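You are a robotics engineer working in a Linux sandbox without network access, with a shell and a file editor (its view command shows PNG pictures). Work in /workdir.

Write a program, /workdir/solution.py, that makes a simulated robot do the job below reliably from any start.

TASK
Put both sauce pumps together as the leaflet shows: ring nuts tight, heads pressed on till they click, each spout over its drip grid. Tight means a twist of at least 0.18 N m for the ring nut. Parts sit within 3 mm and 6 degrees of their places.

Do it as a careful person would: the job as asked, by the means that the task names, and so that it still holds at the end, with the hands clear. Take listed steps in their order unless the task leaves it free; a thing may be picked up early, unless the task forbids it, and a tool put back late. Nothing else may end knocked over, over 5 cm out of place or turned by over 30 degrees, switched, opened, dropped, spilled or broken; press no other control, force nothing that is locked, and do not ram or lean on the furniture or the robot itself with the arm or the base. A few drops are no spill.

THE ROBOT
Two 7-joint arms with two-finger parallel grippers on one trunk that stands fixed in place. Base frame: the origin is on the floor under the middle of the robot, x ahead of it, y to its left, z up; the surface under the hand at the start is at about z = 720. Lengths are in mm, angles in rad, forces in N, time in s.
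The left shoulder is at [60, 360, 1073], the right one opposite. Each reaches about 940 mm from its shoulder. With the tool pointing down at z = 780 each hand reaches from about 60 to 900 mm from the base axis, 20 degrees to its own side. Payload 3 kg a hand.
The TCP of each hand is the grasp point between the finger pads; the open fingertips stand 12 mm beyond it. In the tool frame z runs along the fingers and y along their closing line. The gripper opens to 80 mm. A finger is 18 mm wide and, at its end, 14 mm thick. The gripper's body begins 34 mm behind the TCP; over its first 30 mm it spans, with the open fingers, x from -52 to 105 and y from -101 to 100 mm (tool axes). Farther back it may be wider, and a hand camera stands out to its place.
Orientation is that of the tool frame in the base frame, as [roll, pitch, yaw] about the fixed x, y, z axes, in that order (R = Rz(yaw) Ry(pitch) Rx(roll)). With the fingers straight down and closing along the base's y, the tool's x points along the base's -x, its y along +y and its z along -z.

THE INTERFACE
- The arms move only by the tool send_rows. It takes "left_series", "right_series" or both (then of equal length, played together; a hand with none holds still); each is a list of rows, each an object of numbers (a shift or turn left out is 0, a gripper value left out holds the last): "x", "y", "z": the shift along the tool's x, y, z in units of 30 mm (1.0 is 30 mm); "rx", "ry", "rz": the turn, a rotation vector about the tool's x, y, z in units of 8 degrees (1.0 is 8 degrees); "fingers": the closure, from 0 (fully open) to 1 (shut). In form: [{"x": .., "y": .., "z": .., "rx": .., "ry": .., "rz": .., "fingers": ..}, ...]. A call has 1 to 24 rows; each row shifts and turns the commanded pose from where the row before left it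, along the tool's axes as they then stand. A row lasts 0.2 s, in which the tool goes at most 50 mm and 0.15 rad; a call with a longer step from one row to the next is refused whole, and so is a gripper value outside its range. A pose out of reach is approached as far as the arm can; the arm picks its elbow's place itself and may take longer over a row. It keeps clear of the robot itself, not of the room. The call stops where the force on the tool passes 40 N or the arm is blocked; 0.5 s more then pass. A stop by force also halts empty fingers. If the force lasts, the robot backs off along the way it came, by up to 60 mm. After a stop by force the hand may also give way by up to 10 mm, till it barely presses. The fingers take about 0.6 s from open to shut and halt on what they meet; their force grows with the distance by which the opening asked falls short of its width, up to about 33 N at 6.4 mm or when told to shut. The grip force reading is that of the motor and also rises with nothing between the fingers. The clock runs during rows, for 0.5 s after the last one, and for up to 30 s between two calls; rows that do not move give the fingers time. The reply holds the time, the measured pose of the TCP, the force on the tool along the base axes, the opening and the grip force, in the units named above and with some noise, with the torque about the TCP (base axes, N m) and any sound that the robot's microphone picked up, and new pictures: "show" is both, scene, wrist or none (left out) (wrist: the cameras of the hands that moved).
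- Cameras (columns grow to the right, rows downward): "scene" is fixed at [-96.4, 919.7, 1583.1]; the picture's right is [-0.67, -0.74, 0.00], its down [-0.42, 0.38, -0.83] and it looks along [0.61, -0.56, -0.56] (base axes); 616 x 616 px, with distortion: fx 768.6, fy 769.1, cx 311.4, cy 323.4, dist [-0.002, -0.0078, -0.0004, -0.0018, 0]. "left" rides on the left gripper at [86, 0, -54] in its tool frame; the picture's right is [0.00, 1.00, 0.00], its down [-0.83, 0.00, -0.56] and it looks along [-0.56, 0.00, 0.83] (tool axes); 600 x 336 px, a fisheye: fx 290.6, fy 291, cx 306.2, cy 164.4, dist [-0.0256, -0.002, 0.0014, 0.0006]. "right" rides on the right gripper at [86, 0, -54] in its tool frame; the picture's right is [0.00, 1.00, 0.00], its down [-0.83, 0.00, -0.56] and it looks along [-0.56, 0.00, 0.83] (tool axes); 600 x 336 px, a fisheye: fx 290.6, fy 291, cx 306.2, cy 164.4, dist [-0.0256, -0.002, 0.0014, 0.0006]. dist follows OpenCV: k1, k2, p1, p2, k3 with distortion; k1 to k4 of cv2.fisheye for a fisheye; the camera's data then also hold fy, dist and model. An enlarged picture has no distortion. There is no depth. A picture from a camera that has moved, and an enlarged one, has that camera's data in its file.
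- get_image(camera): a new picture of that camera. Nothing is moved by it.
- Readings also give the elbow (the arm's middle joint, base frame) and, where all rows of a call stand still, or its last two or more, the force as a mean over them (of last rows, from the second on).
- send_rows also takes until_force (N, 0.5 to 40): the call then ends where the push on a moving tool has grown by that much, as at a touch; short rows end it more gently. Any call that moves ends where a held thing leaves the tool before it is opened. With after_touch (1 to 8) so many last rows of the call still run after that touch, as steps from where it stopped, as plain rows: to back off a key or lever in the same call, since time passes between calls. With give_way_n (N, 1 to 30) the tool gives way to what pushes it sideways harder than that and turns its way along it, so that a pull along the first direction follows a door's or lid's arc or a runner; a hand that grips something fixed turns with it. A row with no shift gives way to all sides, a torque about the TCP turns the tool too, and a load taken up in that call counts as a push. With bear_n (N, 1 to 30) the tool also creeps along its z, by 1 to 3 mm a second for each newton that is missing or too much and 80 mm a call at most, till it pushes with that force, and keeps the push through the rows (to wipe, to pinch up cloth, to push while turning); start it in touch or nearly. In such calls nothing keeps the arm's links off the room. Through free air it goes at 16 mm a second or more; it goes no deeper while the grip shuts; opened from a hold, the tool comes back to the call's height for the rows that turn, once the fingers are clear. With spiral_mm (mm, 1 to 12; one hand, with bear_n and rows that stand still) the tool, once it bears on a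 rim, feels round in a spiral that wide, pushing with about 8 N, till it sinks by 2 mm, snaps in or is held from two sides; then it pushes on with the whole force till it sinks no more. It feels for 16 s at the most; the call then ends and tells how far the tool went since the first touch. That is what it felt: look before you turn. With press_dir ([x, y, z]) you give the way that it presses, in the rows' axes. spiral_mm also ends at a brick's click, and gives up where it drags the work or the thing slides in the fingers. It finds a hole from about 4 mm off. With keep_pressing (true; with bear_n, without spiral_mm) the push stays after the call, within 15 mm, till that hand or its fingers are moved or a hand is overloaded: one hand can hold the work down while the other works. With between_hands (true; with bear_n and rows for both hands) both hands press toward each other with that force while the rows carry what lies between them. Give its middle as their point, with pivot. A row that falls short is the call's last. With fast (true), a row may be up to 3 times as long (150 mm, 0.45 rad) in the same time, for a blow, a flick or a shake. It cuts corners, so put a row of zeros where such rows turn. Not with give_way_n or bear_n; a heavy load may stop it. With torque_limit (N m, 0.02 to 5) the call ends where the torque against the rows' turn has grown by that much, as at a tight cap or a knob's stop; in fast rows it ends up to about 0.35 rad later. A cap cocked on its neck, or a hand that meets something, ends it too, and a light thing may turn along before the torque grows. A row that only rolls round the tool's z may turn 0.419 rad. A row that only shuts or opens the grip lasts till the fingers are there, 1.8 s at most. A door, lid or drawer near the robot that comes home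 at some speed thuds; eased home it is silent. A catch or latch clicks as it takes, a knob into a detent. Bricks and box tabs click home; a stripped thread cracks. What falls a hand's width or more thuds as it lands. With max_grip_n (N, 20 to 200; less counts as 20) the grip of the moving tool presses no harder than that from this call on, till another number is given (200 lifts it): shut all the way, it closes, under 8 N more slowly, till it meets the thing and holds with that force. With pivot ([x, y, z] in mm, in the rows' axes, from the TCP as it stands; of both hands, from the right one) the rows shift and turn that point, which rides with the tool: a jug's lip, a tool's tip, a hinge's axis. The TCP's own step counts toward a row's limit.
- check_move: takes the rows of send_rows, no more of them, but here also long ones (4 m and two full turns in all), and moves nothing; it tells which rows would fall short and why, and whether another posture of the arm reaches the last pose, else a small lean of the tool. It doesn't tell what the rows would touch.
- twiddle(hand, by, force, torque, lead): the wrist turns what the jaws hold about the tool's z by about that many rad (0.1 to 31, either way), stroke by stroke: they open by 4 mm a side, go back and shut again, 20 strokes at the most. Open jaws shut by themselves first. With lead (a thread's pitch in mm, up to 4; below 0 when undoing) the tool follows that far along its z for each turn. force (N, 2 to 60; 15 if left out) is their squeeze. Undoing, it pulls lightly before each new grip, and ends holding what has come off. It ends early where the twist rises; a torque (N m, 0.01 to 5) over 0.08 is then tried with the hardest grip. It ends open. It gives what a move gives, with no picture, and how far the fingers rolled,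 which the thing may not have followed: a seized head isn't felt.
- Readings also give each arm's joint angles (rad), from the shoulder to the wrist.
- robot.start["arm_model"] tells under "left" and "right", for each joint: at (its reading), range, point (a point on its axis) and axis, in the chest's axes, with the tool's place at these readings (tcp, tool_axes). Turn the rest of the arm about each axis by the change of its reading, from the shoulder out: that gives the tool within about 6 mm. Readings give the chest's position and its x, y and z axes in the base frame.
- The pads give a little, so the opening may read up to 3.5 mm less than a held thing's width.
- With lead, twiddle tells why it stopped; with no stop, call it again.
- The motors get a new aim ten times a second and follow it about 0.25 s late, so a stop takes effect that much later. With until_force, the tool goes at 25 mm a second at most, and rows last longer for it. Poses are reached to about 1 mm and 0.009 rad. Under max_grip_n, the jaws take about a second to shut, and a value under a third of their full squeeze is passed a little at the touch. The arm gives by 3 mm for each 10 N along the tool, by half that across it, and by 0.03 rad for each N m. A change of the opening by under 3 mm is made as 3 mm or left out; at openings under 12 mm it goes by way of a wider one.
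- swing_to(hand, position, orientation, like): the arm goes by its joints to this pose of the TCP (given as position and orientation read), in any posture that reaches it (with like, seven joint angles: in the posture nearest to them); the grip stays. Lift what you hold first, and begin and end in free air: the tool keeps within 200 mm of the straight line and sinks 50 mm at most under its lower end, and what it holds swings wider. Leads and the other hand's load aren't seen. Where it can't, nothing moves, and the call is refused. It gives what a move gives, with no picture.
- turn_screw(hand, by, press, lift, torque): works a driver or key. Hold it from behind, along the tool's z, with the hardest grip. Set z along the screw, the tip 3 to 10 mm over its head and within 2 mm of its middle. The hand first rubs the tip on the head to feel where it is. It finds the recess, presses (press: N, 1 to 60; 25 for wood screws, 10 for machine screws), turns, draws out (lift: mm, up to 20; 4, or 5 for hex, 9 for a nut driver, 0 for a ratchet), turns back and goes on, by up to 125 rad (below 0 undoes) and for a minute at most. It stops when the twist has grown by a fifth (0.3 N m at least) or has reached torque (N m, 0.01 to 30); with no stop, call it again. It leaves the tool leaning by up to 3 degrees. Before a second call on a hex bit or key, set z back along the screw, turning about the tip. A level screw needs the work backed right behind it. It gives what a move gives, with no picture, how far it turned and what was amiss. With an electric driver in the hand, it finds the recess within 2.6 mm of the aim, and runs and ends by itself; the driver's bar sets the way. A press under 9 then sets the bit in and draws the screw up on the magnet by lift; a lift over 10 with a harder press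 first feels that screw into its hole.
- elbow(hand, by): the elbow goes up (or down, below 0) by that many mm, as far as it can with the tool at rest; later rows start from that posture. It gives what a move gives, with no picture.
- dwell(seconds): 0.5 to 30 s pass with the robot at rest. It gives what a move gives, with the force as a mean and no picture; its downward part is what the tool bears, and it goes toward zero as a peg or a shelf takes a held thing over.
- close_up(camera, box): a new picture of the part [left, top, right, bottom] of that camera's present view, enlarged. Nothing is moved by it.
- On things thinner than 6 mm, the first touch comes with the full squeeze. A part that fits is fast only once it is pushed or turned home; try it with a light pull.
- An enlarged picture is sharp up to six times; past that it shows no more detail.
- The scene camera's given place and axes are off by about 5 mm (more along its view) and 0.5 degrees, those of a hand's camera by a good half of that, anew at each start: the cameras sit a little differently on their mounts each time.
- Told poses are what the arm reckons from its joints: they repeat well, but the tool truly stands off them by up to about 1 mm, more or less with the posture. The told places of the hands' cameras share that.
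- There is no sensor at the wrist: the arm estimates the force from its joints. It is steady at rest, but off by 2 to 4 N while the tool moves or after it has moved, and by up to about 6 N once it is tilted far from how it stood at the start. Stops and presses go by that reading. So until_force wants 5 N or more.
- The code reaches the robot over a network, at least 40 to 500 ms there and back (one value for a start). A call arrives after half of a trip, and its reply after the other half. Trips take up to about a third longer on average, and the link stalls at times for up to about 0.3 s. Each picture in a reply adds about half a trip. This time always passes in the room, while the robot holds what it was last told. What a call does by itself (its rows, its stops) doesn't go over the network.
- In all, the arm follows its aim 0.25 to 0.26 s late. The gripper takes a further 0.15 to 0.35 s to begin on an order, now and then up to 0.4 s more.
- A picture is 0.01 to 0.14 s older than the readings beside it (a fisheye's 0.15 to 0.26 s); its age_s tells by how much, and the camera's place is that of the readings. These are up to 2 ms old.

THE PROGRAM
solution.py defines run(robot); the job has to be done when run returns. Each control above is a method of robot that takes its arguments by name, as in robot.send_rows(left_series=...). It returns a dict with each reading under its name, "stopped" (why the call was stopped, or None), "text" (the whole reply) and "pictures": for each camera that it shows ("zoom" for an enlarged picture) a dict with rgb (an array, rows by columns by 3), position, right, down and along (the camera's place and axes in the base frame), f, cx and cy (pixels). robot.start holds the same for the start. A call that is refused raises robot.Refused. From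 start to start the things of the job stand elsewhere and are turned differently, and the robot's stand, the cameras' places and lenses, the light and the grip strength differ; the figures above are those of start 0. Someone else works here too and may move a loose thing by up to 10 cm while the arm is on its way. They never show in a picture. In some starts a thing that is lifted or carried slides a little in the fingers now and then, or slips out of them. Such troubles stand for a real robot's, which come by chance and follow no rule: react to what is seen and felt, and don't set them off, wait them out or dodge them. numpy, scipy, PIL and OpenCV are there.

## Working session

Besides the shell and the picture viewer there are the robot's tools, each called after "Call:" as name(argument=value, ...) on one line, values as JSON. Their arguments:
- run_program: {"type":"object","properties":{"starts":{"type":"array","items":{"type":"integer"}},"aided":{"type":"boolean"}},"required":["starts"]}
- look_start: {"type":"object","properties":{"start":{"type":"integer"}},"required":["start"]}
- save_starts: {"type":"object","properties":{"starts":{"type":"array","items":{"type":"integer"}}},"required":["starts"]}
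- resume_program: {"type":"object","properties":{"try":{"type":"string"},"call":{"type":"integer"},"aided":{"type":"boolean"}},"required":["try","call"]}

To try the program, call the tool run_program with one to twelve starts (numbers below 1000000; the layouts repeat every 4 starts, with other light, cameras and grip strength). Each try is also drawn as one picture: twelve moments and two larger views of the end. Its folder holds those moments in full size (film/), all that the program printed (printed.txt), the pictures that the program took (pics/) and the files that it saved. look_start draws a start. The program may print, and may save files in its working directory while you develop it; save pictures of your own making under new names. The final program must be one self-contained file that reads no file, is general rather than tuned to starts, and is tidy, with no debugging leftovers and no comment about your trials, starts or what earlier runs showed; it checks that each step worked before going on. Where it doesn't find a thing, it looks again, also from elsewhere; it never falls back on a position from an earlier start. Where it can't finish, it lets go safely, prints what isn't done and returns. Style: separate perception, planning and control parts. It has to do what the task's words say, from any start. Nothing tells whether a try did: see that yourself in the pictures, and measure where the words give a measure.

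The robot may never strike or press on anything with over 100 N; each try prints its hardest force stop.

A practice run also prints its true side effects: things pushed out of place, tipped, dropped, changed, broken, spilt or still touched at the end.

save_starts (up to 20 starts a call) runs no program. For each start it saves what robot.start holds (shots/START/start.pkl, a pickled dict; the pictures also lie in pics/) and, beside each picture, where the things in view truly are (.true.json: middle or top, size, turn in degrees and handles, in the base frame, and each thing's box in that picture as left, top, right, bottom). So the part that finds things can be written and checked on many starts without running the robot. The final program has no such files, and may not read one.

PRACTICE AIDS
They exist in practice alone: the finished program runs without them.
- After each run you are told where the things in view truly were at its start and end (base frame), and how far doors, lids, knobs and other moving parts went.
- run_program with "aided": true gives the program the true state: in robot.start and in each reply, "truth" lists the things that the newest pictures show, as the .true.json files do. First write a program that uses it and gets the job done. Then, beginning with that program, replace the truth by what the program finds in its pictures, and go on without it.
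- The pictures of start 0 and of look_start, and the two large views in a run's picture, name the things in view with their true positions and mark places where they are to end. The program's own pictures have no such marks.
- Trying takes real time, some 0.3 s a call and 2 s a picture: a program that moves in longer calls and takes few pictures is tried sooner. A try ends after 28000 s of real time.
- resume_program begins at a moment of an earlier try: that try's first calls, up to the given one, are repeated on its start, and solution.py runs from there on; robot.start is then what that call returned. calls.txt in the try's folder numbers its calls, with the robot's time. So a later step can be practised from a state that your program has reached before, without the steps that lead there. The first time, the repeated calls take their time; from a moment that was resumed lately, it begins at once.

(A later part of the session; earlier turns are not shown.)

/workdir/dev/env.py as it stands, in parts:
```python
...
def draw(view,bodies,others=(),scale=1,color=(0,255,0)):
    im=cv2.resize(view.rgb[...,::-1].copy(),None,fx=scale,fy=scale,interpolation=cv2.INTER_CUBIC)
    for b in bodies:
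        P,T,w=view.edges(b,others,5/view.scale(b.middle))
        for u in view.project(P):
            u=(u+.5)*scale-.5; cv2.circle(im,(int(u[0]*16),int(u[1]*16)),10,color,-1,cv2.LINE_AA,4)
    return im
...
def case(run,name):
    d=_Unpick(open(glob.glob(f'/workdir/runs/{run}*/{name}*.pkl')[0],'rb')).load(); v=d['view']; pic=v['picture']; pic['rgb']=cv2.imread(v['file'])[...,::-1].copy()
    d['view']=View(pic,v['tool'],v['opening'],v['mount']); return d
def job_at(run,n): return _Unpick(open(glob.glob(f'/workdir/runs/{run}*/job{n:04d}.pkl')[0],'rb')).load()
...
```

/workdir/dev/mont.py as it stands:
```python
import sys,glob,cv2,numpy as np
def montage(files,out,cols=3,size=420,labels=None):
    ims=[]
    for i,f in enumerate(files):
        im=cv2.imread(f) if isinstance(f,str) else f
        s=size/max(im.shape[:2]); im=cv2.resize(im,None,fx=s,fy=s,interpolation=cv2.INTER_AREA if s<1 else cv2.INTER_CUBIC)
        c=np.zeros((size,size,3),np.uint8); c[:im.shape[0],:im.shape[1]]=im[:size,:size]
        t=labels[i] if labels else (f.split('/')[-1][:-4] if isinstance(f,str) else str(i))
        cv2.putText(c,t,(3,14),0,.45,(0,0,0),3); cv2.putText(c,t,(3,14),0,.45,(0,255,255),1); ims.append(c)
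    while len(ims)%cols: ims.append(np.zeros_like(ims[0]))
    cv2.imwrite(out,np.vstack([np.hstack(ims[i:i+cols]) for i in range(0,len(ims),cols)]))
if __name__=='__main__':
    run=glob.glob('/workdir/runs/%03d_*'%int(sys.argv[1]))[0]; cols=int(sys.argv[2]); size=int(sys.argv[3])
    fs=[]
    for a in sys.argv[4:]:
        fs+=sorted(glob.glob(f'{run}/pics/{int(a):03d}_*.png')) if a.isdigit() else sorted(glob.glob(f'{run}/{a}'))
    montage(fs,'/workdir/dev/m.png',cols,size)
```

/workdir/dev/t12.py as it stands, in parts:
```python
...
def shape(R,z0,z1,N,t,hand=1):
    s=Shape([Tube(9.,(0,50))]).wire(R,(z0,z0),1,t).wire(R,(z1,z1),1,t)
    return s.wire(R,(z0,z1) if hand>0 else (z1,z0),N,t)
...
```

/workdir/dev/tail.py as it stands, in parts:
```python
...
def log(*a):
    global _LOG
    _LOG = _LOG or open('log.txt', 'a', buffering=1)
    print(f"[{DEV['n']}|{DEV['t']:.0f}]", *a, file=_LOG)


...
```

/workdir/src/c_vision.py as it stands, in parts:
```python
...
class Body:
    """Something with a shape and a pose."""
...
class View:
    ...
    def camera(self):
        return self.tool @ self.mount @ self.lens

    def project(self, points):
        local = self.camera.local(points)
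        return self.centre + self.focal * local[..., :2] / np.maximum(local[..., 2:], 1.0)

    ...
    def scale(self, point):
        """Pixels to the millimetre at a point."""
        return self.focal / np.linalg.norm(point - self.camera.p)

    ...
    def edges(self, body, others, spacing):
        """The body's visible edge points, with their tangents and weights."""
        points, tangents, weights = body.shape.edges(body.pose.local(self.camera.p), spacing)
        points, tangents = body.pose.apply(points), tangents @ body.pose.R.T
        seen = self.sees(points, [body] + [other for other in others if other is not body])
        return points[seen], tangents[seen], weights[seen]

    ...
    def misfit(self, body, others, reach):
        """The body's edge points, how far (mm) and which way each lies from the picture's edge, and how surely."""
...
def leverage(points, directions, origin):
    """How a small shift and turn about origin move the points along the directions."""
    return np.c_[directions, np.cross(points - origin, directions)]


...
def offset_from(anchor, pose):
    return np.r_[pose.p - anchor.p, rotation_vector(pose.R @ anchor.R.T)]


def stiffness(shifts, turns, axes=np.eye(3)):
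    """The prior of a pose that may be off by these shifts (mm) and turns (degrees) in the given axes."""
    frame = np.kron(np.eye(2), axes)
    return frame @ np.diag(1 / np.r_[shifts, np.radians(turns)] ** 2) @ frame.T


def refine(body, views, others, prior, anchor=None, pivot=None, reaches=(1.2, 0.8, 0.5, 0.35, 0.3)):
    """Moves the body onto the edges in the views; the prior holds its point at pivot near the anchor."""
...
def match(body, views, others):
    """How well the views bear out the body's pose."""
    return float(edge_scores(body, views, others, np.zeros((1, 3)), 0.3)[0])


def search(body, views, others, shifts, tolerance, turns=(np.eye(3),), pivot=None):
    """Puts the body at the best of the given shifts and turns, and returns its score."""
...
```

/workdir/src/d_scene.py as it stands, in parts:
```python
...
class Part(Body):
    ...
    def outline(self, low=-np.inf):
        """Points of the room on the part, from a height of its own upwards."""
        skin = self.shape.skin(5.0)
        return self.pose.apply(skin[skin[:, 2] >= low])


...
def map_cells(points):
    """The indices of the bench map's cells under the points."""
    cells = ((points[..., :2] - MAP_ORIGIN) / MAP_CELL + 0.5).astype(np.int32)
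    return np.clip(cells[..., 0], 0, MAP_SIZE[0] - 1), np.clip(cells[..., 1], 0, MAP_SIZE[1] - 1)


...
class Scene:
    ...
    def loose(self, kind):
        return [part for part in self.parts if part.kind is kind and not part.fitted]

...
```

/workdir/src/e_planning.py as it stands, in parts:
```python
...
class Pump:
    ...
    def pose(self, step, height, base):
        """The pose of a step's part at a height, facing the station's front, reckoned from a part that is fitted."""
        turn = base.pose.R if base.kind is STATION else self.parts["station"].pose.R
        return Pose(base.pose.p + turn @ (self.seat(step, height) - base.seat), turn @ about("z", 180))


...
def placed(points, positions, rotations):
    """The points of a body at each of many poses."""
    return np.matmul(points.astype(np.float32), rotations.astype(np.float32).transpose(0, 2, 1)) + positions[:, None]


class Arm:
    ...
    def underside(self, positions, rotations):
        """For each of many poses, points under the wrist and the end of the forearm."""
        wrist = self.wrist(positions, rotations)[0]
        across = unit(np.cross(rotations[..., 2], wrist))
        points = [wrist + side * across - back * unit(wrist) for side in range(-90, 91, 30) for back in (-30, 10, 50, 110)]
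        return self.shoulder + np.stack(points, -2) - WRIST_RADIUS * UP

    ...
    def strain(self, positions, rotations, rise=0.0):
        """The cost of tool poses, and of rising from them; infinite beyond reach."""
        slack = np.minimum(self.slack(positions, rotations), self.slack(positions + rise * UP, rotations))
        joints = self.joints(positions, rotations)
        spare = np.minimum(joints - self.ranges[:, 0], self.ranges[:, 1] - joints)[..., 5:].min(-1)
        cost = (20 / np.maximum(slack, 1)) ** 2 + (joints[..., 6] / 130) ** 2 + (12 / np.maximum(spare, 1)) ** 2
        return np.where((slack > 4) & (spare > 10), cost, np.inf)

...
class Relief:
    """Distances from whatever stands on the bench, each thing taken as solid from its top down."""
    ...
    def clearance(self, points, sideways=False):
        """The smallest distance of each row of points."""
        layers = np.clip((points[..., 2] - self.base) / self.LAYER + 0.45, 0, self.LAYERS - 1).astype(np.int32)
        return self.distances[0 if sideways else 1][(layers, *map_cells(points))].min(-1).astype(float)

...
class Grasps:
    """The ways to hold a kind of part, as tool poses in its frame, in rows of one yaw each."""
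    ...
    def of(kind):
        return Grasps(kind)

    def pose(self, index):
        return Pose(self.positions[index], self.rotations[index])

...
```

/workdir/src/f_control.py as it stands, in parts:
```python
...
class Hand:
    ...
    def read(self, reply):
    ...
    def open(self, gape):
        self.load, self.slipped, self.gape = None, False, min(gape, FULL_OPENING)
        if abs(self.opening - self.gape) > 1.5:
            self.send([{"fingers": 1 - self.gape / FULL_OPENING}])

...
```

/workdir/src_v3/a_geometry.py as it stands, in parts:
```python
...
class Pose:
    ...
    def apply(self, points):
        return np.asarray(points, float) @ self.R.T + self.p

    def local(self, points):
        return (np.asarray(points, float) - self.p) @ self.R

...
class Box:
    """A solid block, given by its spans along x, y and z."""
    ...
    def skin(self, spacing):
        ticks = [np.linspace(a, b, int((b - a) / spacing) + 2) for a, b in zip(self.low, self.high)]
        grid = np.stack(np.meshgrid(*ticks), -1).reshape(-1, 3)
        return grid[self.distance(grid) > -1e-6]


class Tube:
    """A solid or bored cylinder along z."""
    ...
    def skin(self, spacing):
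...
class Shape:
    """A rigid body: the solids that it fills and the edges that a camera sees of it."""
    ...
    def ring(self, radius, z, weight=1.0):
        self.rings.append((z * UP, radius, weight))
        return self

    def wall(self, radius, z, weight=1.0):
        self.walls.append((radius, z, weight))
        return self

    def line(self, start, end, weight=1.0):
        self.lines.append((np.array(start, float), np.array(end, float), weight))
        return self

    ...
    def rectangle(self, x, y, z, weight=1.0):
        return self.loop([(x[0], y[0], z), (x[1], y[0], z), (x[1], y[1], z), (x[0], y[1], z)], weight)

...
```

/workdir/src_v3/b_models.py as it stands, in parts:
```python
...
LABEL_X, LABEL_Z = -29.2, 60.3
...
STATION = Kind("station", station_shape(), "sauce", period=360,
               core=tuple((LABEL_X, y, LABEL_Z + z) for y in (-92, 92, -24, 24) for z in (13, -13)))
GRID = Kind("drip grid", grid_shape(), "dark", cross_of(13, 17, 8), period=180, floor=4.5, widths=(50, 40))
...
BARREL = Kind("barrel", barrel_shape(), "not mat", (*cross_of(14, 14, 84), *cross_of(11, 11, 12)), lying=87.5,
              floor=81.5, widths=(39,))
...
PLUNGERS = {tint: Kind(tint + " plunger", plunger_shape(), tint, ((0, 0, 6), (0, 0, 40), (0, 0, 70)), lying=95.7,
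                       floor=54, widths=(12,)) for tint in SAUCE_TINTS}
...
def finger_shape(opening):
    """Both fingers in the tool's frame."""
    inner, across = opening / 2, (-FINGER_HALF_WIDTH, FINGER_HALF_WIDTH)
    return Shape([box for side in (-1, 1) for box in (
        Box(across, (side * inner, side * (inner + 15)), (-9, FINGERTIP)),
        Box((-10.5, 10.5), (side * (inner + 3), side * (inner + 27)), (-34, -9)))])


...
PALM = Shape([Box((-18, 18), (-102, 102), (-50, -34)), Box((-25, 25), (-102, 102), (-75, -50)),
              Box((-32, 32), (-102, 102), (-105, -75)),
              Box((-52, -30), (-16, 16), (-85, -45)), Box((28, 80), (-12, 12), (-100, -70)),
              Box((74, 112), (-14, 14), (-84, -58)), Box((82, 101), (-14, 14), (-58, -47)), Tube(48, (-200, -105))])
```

View /workdir/dev/m.png

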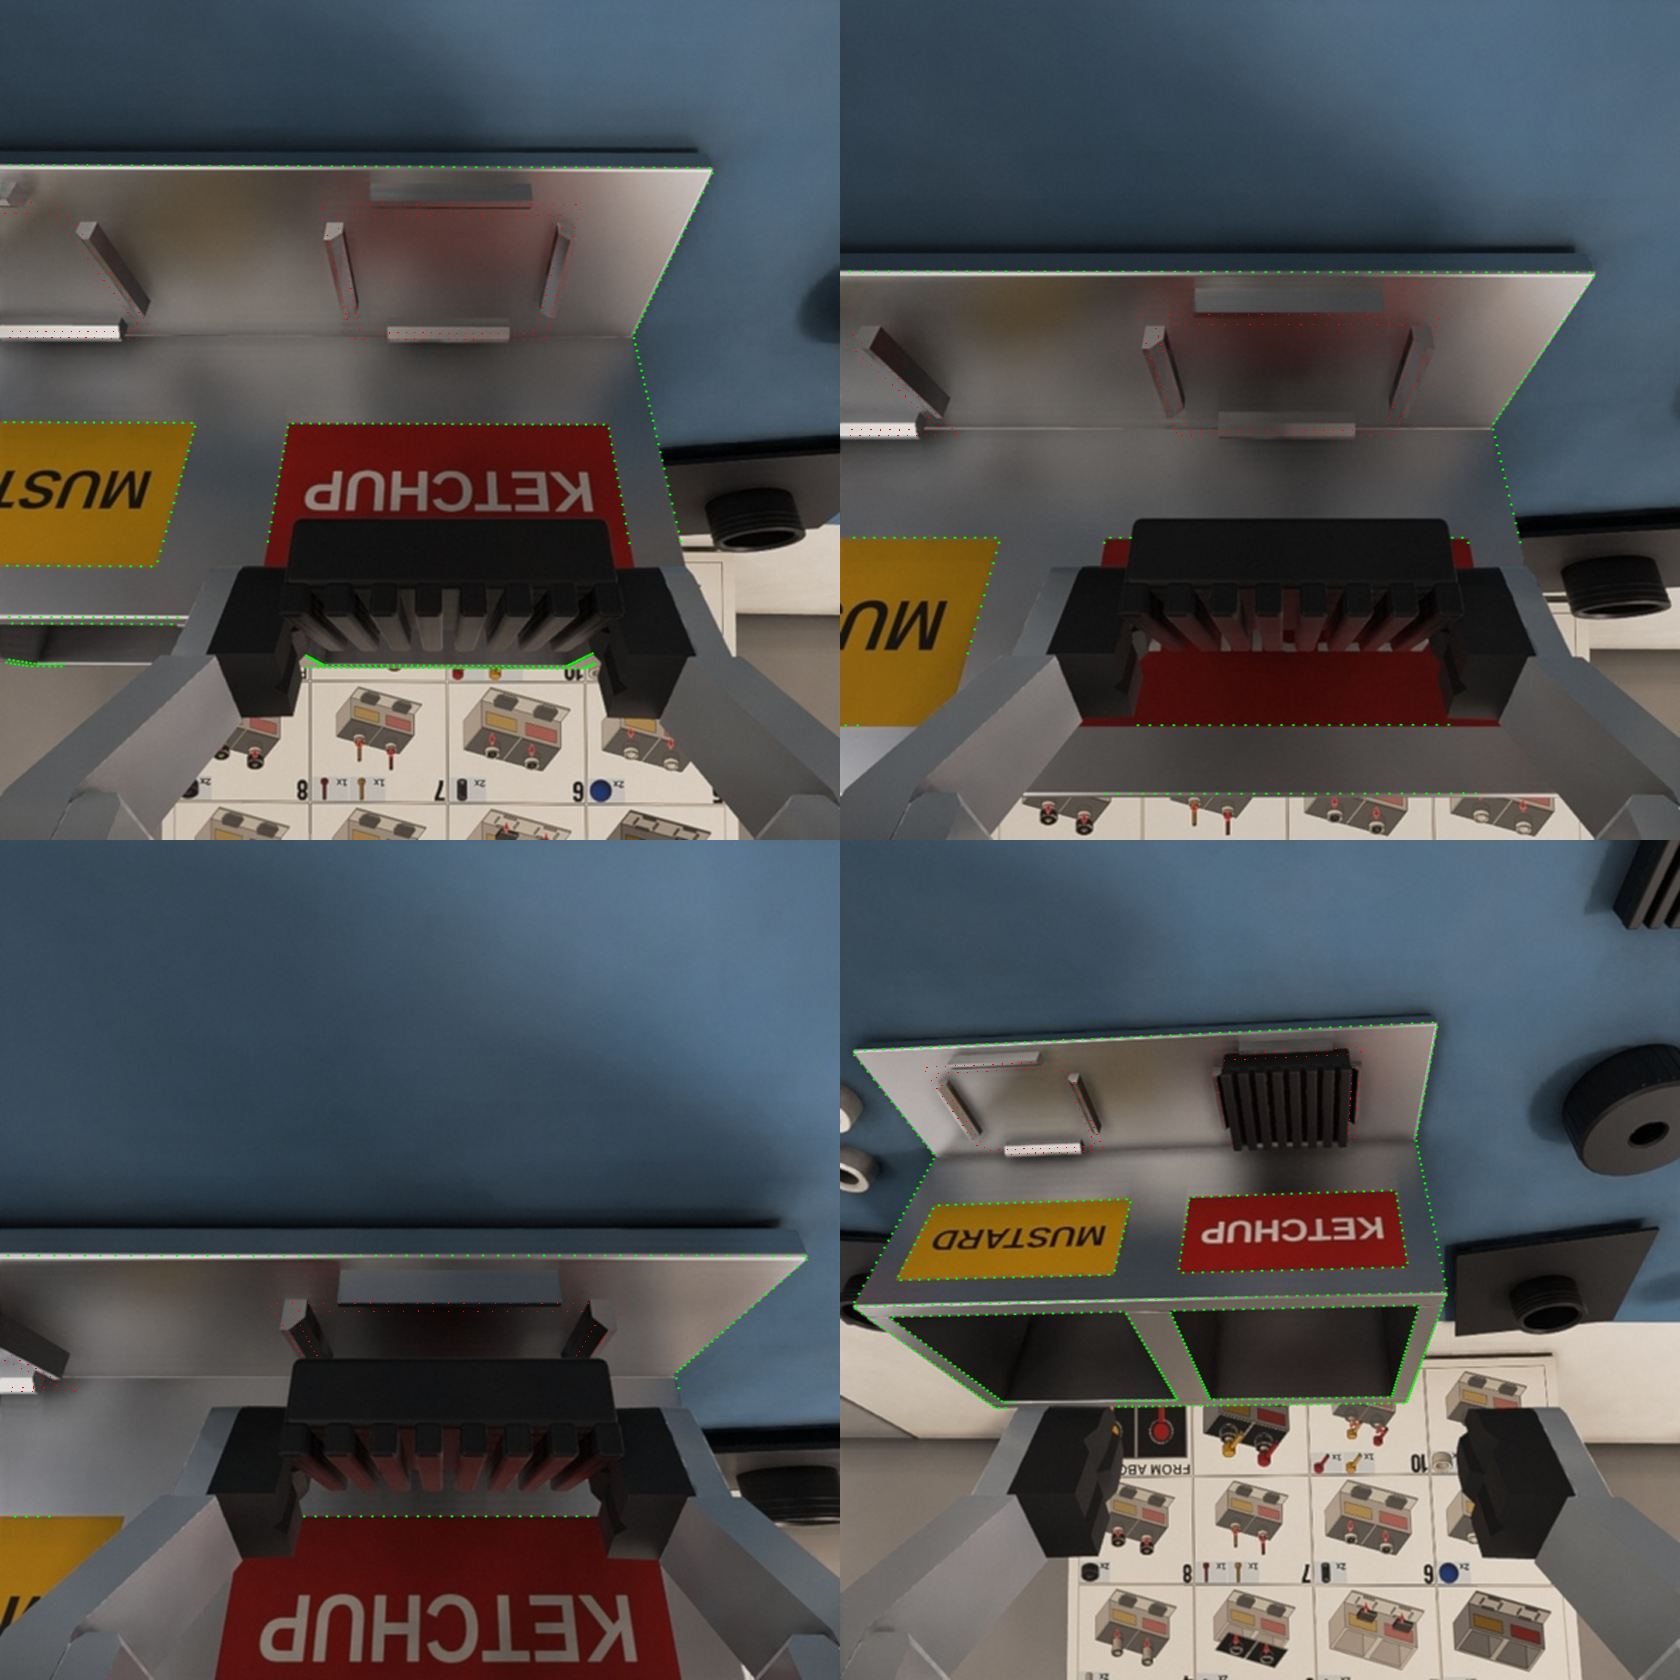

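```bash
cd /workdir; cat > dev/t42.py <<'E'
exec(open('/workdir/dev/env.py').read())
import re
cases=[]
for r in sorted(glob.glob('/workdir/runs/02[135]*')):
    for l in open(r+'/log.txt'):
        m=re.search(r'\* (guide|datum) station ([\d.]+).* (o\d+_\d)',l)
        if m and float(m.group(2))>0.8: cases.append((os.path.basename(r),m.group(3),m.group(1)))
print(len(cases)); rng=np.random.default_rng(0); cases=[cases[i] for i in rng.permutation(len(cases))[:110]]
near=lambda a,b: np.abs(a-b)<0.05
def J(L):
    x,y,z=L.T; ay=np.abs(y); sg=np.sign(y); lab=near(x,LABEL_X)
    X,Y,Z=np.eye(3)
    D={'apron x':near(x,-87)[:,None]*X,'apron z':near(z,8)[:,None]*Z,'half':(near(ay,116)*sg)[:,None]*Y,'label x':lab[:,None]*X,'label lo':(lab&near(z,LABEL_Z-20))[:,None]*Z,'label hi':(lab&near(z,LABEL_Z+20))[:,None]*Z,
       'label in':(lab*near(ay,13)*sg)[:,None]*Y,'label out':(lab*near(ay,103)*sg)[:,None]*Y,'top z':near(z,92)[:,None]*Z,'front':near(x,-29)[:,None]*X,'back':near(x,87)[:,None]*X,
       'wf':near(x,-20)[:,None]*X,'wb':near(x,78)[:,None]*X,'wi':(near(ay,9)*sg)[:,None]*Y,'wo':(near(ay,107)*sg)[:,None]*Y}
    return D
names=list(J(np.zeros((1,3)))); n=len(names); A=np.eye(n)/0.7**2; b=np.zeros(n); out=[]
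for run,name,what in cases:
    d=case(run,name); v=d['view']; body=Body(STATION.shape,d['body'].pose)
    others=[o for o in d['others'] if getattr(o,'kind',None) is not STATION]
    refine(body,[v],others,stiffness((2,2,1),(0.1,0.1,0.5)))
    P,g,dirs,w=v.misfit(body,others,0.9); L=body.pose.local(P); D=J(L); w=w*0.1
    Jm=np.stack([((D[k]@body.pose.R.T)*dirs).sum(1) for k in names],1); Jp=leverage(P,dirs,body.pose.p)
    prior=stiffness((1.5,1.5,0.6),(0.15,0.15,0.3)); off=offset_from(d['before'],body.pose)
    Hpp=Jp.T@(Jp*w[:,None])+prior; Hpm=Jp.T@(Jm*w[:,None]); gp=Jp.T@(g*w)-prior@off
    A+=Jm.T@(Jm*w[:,None])-Hpm.T@np.linalg.solve(Hpp,Hpm); b+=Jm.T@(g*w)-Hpm.T@np.linalg.solve(Hpp,gp)
s=np.linalg.solve(A,b); sd=np.sqrt(np.diag(np.linalg.inv(A)))
for k,a,e in zip(names,s,sd): print(k,'%.2f +- %.2f'%(a,e))
E
cd dev; time python3 t42.py
```

```text
245
apron x -0.13 +- 0.15
apron z 0.66 +- 0.15
half 0.13 +- 0.09
label x -0.09 +- 0.14
label lo 1.06 +- 0.11
label hi 0.83 +- 0.10
label in 0.15 +- 0.06
label out 0.15 +- 0.11
top z 0.90 +- 0.08
front 0.11 +- 0.14
back -0.04 +- 0.20
wf -0.16 +- 0.14
wb -0.16 +- 0.20
wi 0.06 +- 0.04
wo 0.10 +- 0.09
real	0m5.767s
user	0m5.601s
sys	0m0.225s
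```

```bash
cd /workdir; grep -E "(in hand|confirm) drip" runs/025_start33/log.txt | head -6 | cut -c1-150; cat > dev/t41.py <<'E'
exec(open('/workdir/dev/env.py').read())
ims=[]
for run,name in [a.split(':') for a in sys.argv[2:]]:
    d=case(run,name); v=d['view']; b=d['body']
    px=v.project(b.pose.apply(b.shape.skin(5.0))); lo=np.clip(px.min(0)-15,0,None).astype(int); hi=np.minimum(px.max(0)+15,v.size).astype(int)
    k=760/max(hi-lo); v.rgb=(255*(v.rgb/255.)**float(sys.argv[1])).astype(np.uint8)
    im=draw(v,[b],d['others'],k)[int(lo[1]*k):int(hi[1]*k),int(lo[0]*k):int(hi[0]*k)][:760,:760]
    ims.append(np.pad(im,((0,0),(0,760-im.shape[1]),(0,0))))
rows=[]
for i in range(0,len(ims),2):
    pair=(ims[i:i+2]+[ims[i]*0])[:2]; h=max(p.shape[0] for p in pair); rows.append(np.hstack([np.pad(p,((0,h-p.shape[0]),(0,0),(0,0))) for p in pair]))
cv2.imwrite('/workdir/dev/m.png',np.vstack(rows))
E
cd dev; python3 t41.py 0.5 $(grep -E "(in hand|confirm) drip" ../runs/025_start33/log.txt | sed -n '2,3p;5p;7p' | grep -oE "o[0-9]{4}_[0-9]" | sed 's/^/025_start33:/')
```

```text
[36|56] * confirm drip grid 0.78 at [608.3  66.9 723. ] moved [0.6 0.2 0. ] turned [-0.  -0.   0.2] lean 0.0 o0036_1
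[40|60] * confirm drip grid 0.91 at [608.1  67.  723. ] moved [-0.2  0.1  0. ] turned [-0.  -0.  -0.1] lean 0.0 o0040_2
[48|69] * in hand drip grid 0.54 at [735.7 270.2 807.9] moved [-1.6  0.2  0.7] turned [ 0.1 -0.5 -0.5] lean 0.6 o0048_3
[52|72] * in hand drip grid 0.58 at [738.4 270.  775.7] moved [ 2.3  0.  -0.1] turned [-0.1  0.3  0.3] lean 0.2 o0052_5
[56|75] * in hand drip grid 0.61 at [736.  269.7 745.4] moved [ 0.3 -0.   0.1] turned [-0.1  0.2  0.1] lean 0.3 o0056_7
[71|97] * confirm drip grid 0.80 at [637.8 273.6 723. ] moved [ 0.3 -0.3  0. ] turned [-0. -0.  0.] lean 0.0 o0071_1
```

View /workdir/dev/m.png

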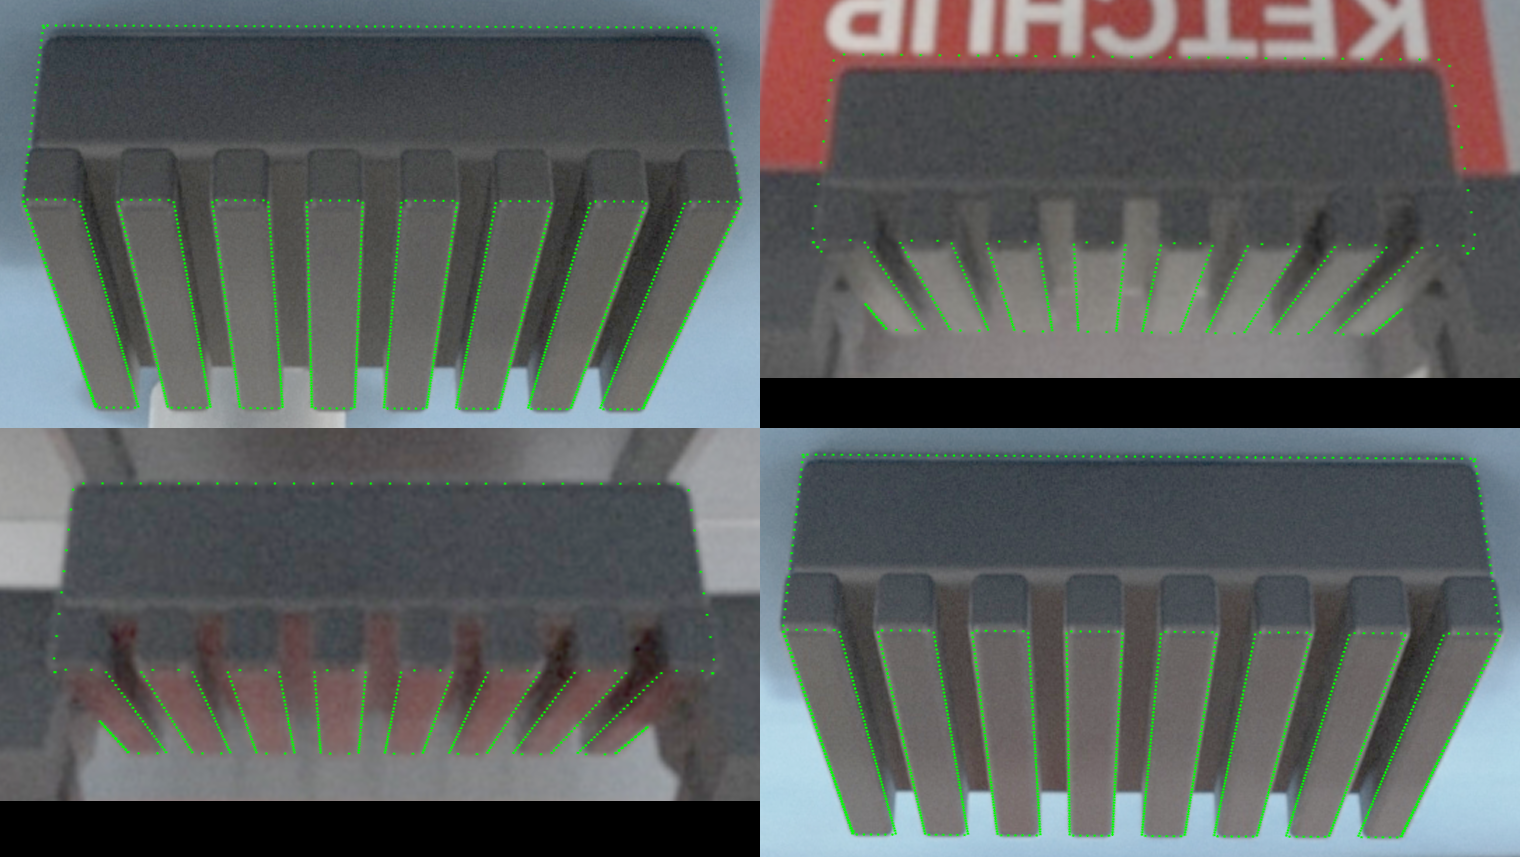

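```bash
cd /workdir; cat > dev/t43.py <<'E'
exec(open('/workdir/dev/env.py').read())
import re
which=sys.argv[1]
def grid(p):
    s=Shape(GRID.shape.solids).rectangle((-p['bx'],p['bx']),(-p['by'],p['by']),p['bz'])
    for a,b in itertools.product((-1,1),(-1,1)):
        s.line((a*p['vx'],b*p['vy'],1),(a*p['vx'],b*p['vy'],10),0.5).line((0,b*p['oy'],p['tz']),(a*19,b*p['oy'],p['tz']),1.5)
    for y,side in itertools.product(np.linspace(-p['py'],p['py'],8),(-1,1)):
        s.line((p['ex']*side,y-1.5,p['ez']),(p['ex']*side,y+1.5,p['ez']))
        s.line((-19,y+p['w']*side,p['tz']),(19,y+p['w']*side,p['tz']),0.3)
    return s
def head(p):
    s=Shape([Tube(18.6,(0.3,24.3)),Tube(17.2,(24.3,25.7)),Box((0,93),(-5.3,5.3),(10.9,19.1)),Box((84,91),(-3,3),(0,10))])
    s.ring(p['r'],p['z0']).wall(p['r'],(0.5,24)).ring(p['r'],p['z1'],0.5).ring(p['rt'],p['z2'],0.5)
    return s.rectangle((0,p['L']),(-p['w'],p['w']),p['hi']).rectangle((0,p['L']),(-p['w'],p['w']),p['lo'])
if which=='grid':
    make,p,pat=grid,dict(bx=19.8,by=24.7,bz=0.7,vx=19.8,vy=24.8,oy=25,tz=15,py=23.05,ex=20,ez=15,w=1.95),r'\* (confirm|in hand|review) drip grid'
    make0=make; make=lambda p: (lambda s:(setattr(s,'solids',[Box((-19.3,19.3),(-24.3,24.3),(1.2,14.5))]),s)[1])(make0(p))
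else:
    make,p,pat=head,dict(r=19,z0=0.1,z1=24.5,rt=17.5,z2=26,L=93.6,w=5.7,hi=19.5,lo=10.5),r'\* (confirm|in hand|review) \w+ head'
cases=[]
for r in sorted(glob.glob('/workdir/runs/02[0135]*')):
    for l in open(r+'/log.txt'):
        m=re.search(pat+r' ([\d.]+).* lean ([\d.]+) (o\d+_\d)',l)
        if m and float(m.group(2))>0.55 and float(m.group(3))<2: cases.append((os.path.basename(r),m.group(4),m.group(1)))
rng=np.random.default_rng(0); cases=[cases[i] for i in rng.permutation(len(cases))[:120]]
names=list(p); n=len(names); p0=dict(p); poses={}
for it in range(4):
    shape=make(p); alt=[make({**p,k:p[k]+0.01}) for k in names]
    A=np.eye(n)/0.5**2; b=-A@np.array([p[k]-p0[k] for k in names]); sc={}
    for run,name,what in cases:
        d=case(run,name); v=d['view']; body=Body(shape,poses.get((run,name),d['body'].pose))
        others=[o for o in d['others'] if o is not d['body']]
        prior=stiffness((2,2,0.7),(0.2,0.2,2) if what!='in hand' else (0.7,0.7,2))
        refine(body,[v],others,prior,d['body'].pose); poses[run,name]=body.pose
        sc.setdefault(what,[]).append((match(body,[v],others),match(d['body'],[v],others)))
        P,g,dirs,w=v.misfit(body,others,0.7); w=w*0.1
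        eye=body.pose.local(v.camera.p); sp=max(4/v.scale(body.middle),0.6); E0=shape.edges(eye,sp)[0]
        from scipy.spatial import cKDTree
        idx=cKDTree(E0).query(body.pose.local(P))[1]; Es=[a.edges(eye,sp)[0] for a in alt]
        if any(len(e)!=len(E0) for e in Es): continue
        Jm=np.stack([(((e-E0)[idx]/0.01@body.pose.R.T)*dirs).sum(1) for e in Es],1); Jp=leverage(P,dirs,body.pose.p)
        off=offset_from(d['body'].pose,body.pose)
        Hpp=Jp.T@(Jp*w[:,None])+prior; Hpm=Jp.T@(Jm*w[:,None]); gp=Jp.T@(g*w)-prior@off
        A+=Jm.T@(Jm*w[:,None])-Hpm.T@np.linalg.solve(Hpp,Hpm); b+=Jm.T@(g*w)-Hpm.T@np.linalg.solve(Hpp,gp)
    s=np.linalg.solve(A,b); p={k:p[k]+a for k,a in zip(names,s)}
    print({k:np.mean(v,0).round(2) for k,v in sc.items()},' '.join('%s %.2f'%kv for kv in p.items()))
print(np.sqrt(np.diag(np.linalg.inv(A))))
E
cd dev; python3 t43.py grid & python3 t43.py head; wait
```

```text
{'confirm': array([0.85, 0.64]), 'in hand': array([0.64, 0.55]), 'review': array([0.74, 0.68])} bx 19.87 by 24.80 bz 0.82 vx 19.48 vy 24.91 oy 25.03 tz 15.13 py 23.09 ex 20.03 ez 15.21 w 1.99
{'confirm': array([0.88, 0.64]), 'in hand': array([0.66, 0.55]), 'review': array([0.75, 0.68])} bx 19.79 by 24.96 bz 0.77 vx 19.26 vy 25.00 oy 25.04 tz 15.19 py 23.13 ex 19.99 ez 15.33 w 2.02
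{'confirm': array([0.88, 0.64]), 'in hand': array([0.67, 0.55]), 'review': array([0.75, 0.68])} bx 19.72 by 25.06 bz 0.74 vx 19.17 vy 25.03 oy 25.06 tz 15.20 py 23.13 ex 19.96 ez 15.39 w 2.04
{'confirm': array([0.88, 0.64]), 'in hand': array([0.67, 0.55]), 'review': array([0.75, 0.68])} bx 19.69 by 25.14 bz 0.72 vx 19.12 vy 25.05 oy 25.07 tz 15.22 py 23.12 ex 19.94 ez 15.42 w 2.06
[0.06 0.08 0.12 0.28 0.12 0.04 0.1  0.04 0.04 0.1  0.01]
{'in hand': array([0.61, 0.53]), 'confirm': array([0.82, 0.77]), 'review': array([0.65, 0.53])} r 19.10 z0 0.51 z1 24.72 rt 17.65 z2 26.12 L 93.72 w 5.69 hi 19.42 lo 10.55
{'in hand': array([0.66, 0.53]), 'confirm': array([0.85, 0.77]), 'review': array([0.72, 0.53])} r 19.13 z0 0.99 z1 24.96 rt 17.69 z2 26.30 L 93.52 w 5.63 hi 19.41 lo 10.67
{'in hand': array([0.67, 0.53]), 'confirm': array([0.86, 0.77]), 'review': array([0.75, 0.53])} r 19.20 z0 1.01 z1 24.99 rt 17.77 z2 26.23 L 93.60 w 5.60 hi 19.24 lo 10.53
{'in hand': array([0.67, 0.53]), 'confirm': array([0.86, 0.77]), 'review': array([0.76, 0.53])} r 19.23 z0 1.06 z1 25.05 rt 17.80 z2 26.22 L 93.63 w 5.57 hi 19.17 lo 10.52
[0.03 0.15 0.12 0.04 0.12 0.15 0.02 0.13 0.15]
```

```bash
cd /workdir; cat dev/ed.py; grep -E "DROP|SETBACK|route|sighting|====" runs/025_start33/log.txt | sed -n '1,200p' | cut -c1-150 | awk '!s[substr($0,index($0,"]"))]++' | sed -n '8,75p'; cat dev/t25.py
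```

```text
def sub(f,a,b):
    f='/workdir/src/'+f.removesuffix('.py')+'.py'; s=open(f).read(); assert s.count(a)==1,(f,s.count(a),a); open(f,'w').write(s.replace(a,b))
def cut(f,start,end,new):
    f='/workdir/src/'+f.removesuffix('.py')+'.py'; s=open(f).read(); i=s.index(start); j=s.index(end,i) if end else len(s); open(f,'w').write(s[:i]+new+s[j:])
[131|164]   route lid right cost 5.9 tilt 30 yaw 49->15 to [600. 288. 723.]
[131|164]   route lid left cost 1.2 tilt 10 yaw -151->-5 to [600. 288. 723.]
[148|191] * DROP lid [617.  71. 765.] lean 0
[149|192] * SETBACK dropped on purpose
[161|207] * sighting lid 0.74 at [622.7  67.8 728.6] moved [0. 0. 0.] turned [0. 0. 0.] lean 8.1 o0161_3
[161|207] * sighting lid 0.64 at [623.3  68.6 728.9] moved [0. 0. 0.] turned [0. 0. 0.] lean 8.3 o0161_4
[161|207] * sighting lid 0.23 at [497.5  91.9 723. ] moved [0. 0. 0.] turned [0. 0. 0.] lean 0.0 o0161_5
[161|207]   route lid left cost 1.1 tilt 10 yaw -31->-34 to [815. 149. 808.]
[196|248] ==== checkpoint 4  call 196 real 239 cpu 31
[196|248]   route barrel right cost 1.3 tilt 20 yaw 10->40 to [588.  64. 723.]
[196|248]   route barrel left cost 0.9 tilt 5 yaw -180->-30 to [588.  64. 723.]
[210|272] * DROP barrel [808.  17. 761.] lean 28
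[221|283] * sighting barrel 0.76 at [796.5  10.7 739.5] moved [0. 0. 0.] turned [0. 0. 0.] lean 87.7 o0221_8
[221|283] * sighting barrel 0.76 at [796.5  10.7 739.5] moved [0. 0. 0.] turned [0. 0. 0.] lean 87.7 o0221_9
[221|283] * sighting barrel 0.53 at [701.6   6.8 746.7] moved [0. 0. 0.] turned [0. 0. 0.] lean 95.1 o0221_0
[224|295] * sighting barrel 0.74 at [796.5  10.8 739.6] moved [0. 0. 0.] turned [0. 0. 0.] lean 87.7 o0224_1
[224|295] * sighting barrel 0.74 at [796.5  10.8 739.6] moved [0. 0. 0.] turned [0. 0. 0.] lean 87.7 o0224_2
[224|295] * sighting barrel 0.74 at [796.5  10.8 739.6] moved [0. 0. 0.] turned [0. 0. 0.] lean 87.7 o0224_3
[228|310] * sighting barrel 0.73 at [796.3  10.9 739.6] moved [0. 0. 0.] turned [0. 0. 0.] lean 87.5 o0228_4
[228|310] * sighting barrel 0.73 at [796.3  10.9 739.6] moved [0. 0. 0.] turned [0. 0. 0.] lean 87.5 o0228_5
[228|310] * sighting barrel 0.34 at [936.2  88.6 739. ] moved [0. 0. 0.] turned [0. 0. 0.] lean 87.5 o0228_6
[260|358] * sighting barrel 0.74 at [796.4  10.5 740.5] moved [0. 0. 0.] turned [0. 0. 0.] lean 87.9 o0260_7
[260|358] * sighting barrel 0.47 at [788. 689. 723.] moved [0. 0. 0.] turned [0. 0. 0.] lean 0.0 o0260_8
[260|358] * sighting barrel 0.41 at [1000.3 -122.5  739. ] moved [0. 0. 0.] turned [0. 0. 0.] lean 87.5 o0260_9
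[260|358]   route barrel left cost 7.9 tilt 50 yaw 20->0 to [ 588. -184.  723.]
[260|358]   route barrel left cost 0.9 tilt 10 yaw 180->-50 to [ 588. -184.  723.]
[286|423]   route barrel left cost 0.9 tilt 10 yaw -50->-4 to [823. 264. 759.]
[323|469] ==== checkpoint 5  call 323 real 506 cpu 146
[323|469] * SETBACK no barrel is to be seen
[359|510] * sighting barrel 0.74 at [796.4  10.6 740.5] moved [0. 0. 0.] turned [0. 0. 0.] lean 88.0 o0359_4
[359|510] * sighting barrel 0.74 at [796.4  10.6 740.5] moved [0. 0. 0.] turned [0. 0. 0.] lean 88.0 o0359_5
[359|510] * sighting barrel 0.54 at [702.5   7.3 746.1] moved [0. 0. 0.] turned [0. 0. 0.] lean 95.3 o0359_6
[359|510]   route barrel right cost inf tilt -60 yaw 0->-164 to [816. 149. 759.]
[359|510] * SETBACK there is no way to bring the barrel to its place
[359|510] ==== checkpoint 5  call 359 real 634 cpu 244
[359|510]   route ball left cost 1.0 tilt 5 yaw -40->-4 to [823. 264. 851.]
[391|573] ==== checkpoint 6  call 391 real 673 cpu 247
[391|573]   route spring left cost 1.4 tilt 15 yaw -40->-4 to [823. 264. 822.]
[408|598] * DROP spring [678. -82. 756.] lean 28
[422|614] * sighting spring 0.53 at [671.7 -69.5 734.7] moved [0. 0. 0.] turned [0. 0. 0.] lean 90.0 o0422_8
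[422|614] * sighting spring 0.51 at [672.6 -70.3 734.7] moved [0. 0. 0.] turned [0. 0. 0.] lean 90.0 o0422_9
[422|614] * sighting spring 0.51 at [672.6 -70.3 734.7] moved [0. 0. 0.] turned [0. 0. 0.] lean 90.0 o0422_0
[422|614]   route spring right cost 0.7 tilt 5 yaw 10->40 to [600.  32. 723.]
[422|614]   route spring left cost 0.9 tilt 10 yaw -180->-30 to [600.  32. 723.]
[438|644] * SETBACK the spring slipped out of the fingers
[447|654] * sighting spring 0.73 at [738.4 -99.7 723. ] moved [0. 0. 0.] turned [0. 0. 0.] lean 0.0 o0447_3
[447|654] * sighting spring 0.49 at [735.6 -62.  734.7] moved [0. 0. 0.] turned [0. 0. 0.] lean 90.0 o0447_4
[447|654] * sighting spring 0.45 at [794.8 -11.8 734.7] moved [0. 0. 0.] turned [0. 0. 0.] lean 90.0 o0447_5
[447|654]   route spring left cost 1.5 tilt 20 yaw -30->-4 to [823. 264. 822.]
[487|710] ==== checkpoint 7  call 487 real 792 cpu 273
[487|710]   route red plunger left cost 1.1 tilt 10 yaw 70->-4 to [822. 264. 819.]
[502|728] * DROP red plunger [717. 535. 759.] lean 28
[514|740] * sighting red plunger 0.74 at [723.3 549.2 736.6] moved [0. 0. 0.] turned [0. 0. 0.] lean 95.7 o0514_7
[514|740] * sighting red plunger 0.74 at [723.1 549.2 736.6] moved [0. 0. 0.] turned [0. 0. 0.] lean 95.7 o0514_8
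[514|740] * sighting red plunger 0.74 at [723.  549.4 736.6] moved [0. 0. 0.] turned [0. 0. 0.] lean 95.7 o0514_9
[514|740]   route red plunger right cost inf tilt -60 yaw -116->176 to [822. 264. 819.]
[514|740] * SETBACK there is no way to bring the red plunger to its place
[514|740] ==== checkpoint 7  call 514 real 843 cpu 303
from env import *
class H:
    def __init__(s,st,side): s.arm=Arm(st,side); s.side=side
rng=np.random.default_rng(0)
L=0; st=pickle.load(open(f'/workdir/shots/{L}/start.pkl','rb')); hands=[H(st,'right'),H(st,'left')]
for kind in (BARREL,SPRING,PLUNGERS['red'],COLLAR):
  for n in range(5):
    sc=layout(L); pumps=[Pump(sc.station,1,'red'),Pump(sc.station,-1,'yellow')]
    for step in LEAFLET:
        if step.kinds['red'] is kind: break
        for pump in pumps:
            p=sc.loose(step.kinds[pump.tint])[0]; p.pose=pump.pose(step,step.rest,pump.parts[step.guide]); p.seat=pump.seat(step,step.rest); pump.parts[step.name]=p
    part=sc.loose(kind)[0]
    while 1:
        yaw=rng.uniform(90,270) if kind.lying==90 else rng.uniform(0,360)
        part.pose=Pose([rng.uniform(590,880),rng.uniform(-150,520),sc.height],about('z',yaw))@kind.stances[-1]
        if Relief(sc,part).clearance(part.outline()+3*UP,True)>3: break
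    guide=pumps[0].parts[step.guide]; t=time.time()
    route=plan_move(hands,sc,part,Goal(pumps[0].pose(step,step.stop,guide),[guide]*(step.guide=='plunger')))
    print(kind.name,part.middle[:2].round(),round(yaw),[(T.part.kind.name[-6:],T.hand.side[0],round(T.cost,1),round(np.degrees(np.arcsin(np.clip(-T.grasp.R[2,0],-1,1)))),round(T.goal.lean)) for T in route],'%.0fs'%(time.time()-t),flush=True)
```

View /workdir/runs/025_start33/film.png

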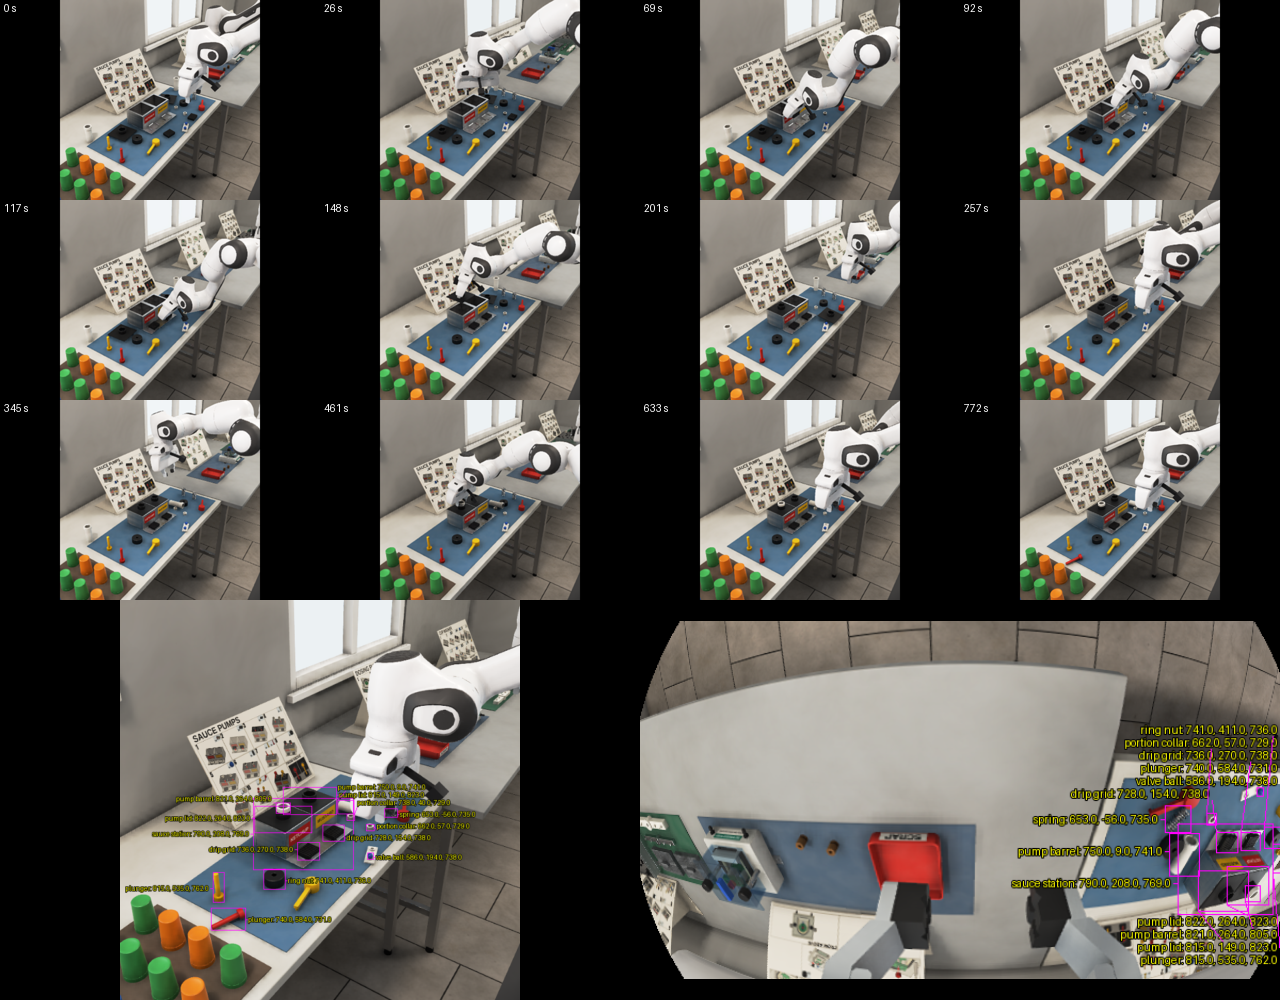

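```bash
cd /workdir; cat > dev/t44.py <<'E'
from env import *
ims=[]
for n,kind in ((359,BARREL),(514,PLUNGERS['red'])):
    job=job_at('025_start33',n); sc=job.bench.scene; part=sc.loose(kind)[0]; hands=job.bench.hands
    print(kind.name,part.pose.p,part.pose.axis,[(p.kind.name,p.pose.p[:2].round()) for p in sc.parts if not p.fitted and np.linalg.norm(p.middle-part.middle)<150])
    G=Grasps.of(kind); rel=Relief(sc,part)
    h=np.clip(rel.heights*2+30,0,255).astype(np.uint8); h[rel.heights<0]=0; im=cv2.applyColorMap(h,cv2.COLORMAP_JET); im[map_cells(part.outline())]=255
    ims.append(cv2.resize(im[60:330][::-1,::-1],None,fx=2,fy=2,interpolation=cv2.INTER_NEAREST))
    pos,rot=part.pose.apply(G.positions),part.pose.R@G.rotations
    for hand in hands:
        ok=np.isfinite(G.costs)&(rot[:,2,2]<-0.45); st=hand.arm.strain(pos,rot,90); ok2=ok&np.isfinite(st); w=np.flatnonzero(ok2)
        print(hand.side,ok.sum(),ok2.sum())
        if len(w):
            f=rel.clearance(placed(finger_shape(round(kind.widths[0]+10)).skin(6.0),pos[w],rot[w]),True); p=rel.clearance(placed(PALM.skin(11.0),pos[w],rot[w])); wr=rel.clearance(hand.arm.underside(pos[w],rot[w]))
            print('  fingers',(f>=2).sum(),'palm',(p>=4).sum(),'wrist',(wr>=15).sum(),'all',((f>=2)&(p>=4)&(wr>=15)).sum(), 'tilts',np.unique(G.tilts[w]))
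cv2.imwrite('m.png',np.vstack(ims))
E
cd dev; python3 t44.py
```

```text
barrel [787.29 689.36 723.04] [ 0. -0.  1.] [('red plunger', array([708., 565.])), ('barrel', array([787., 689.]))]
right 2556 0
left 2556 1080
  fingers 0 palm 521 wrist 1002 all 0 tilts [-60 -55 -50 -45 -40 -35 -30 -25 -20 -15 -10  -5   0   5  10  15  20  25  30  35  40  45  50  55  60]
red plunger [723.29 549.19 736.62] [ 0.43  0.9  -0.1 ] [('yellow plunger', array([817., 536.])), ('barrel', array([787., 689.])), ('red plunger', array([723., 549.]))]
right 542 0
left 542 152
  fingers 4 palm 0 wrist 38 all 0 tilts [-90 -75 -60 -55  55  60  75  90]
```

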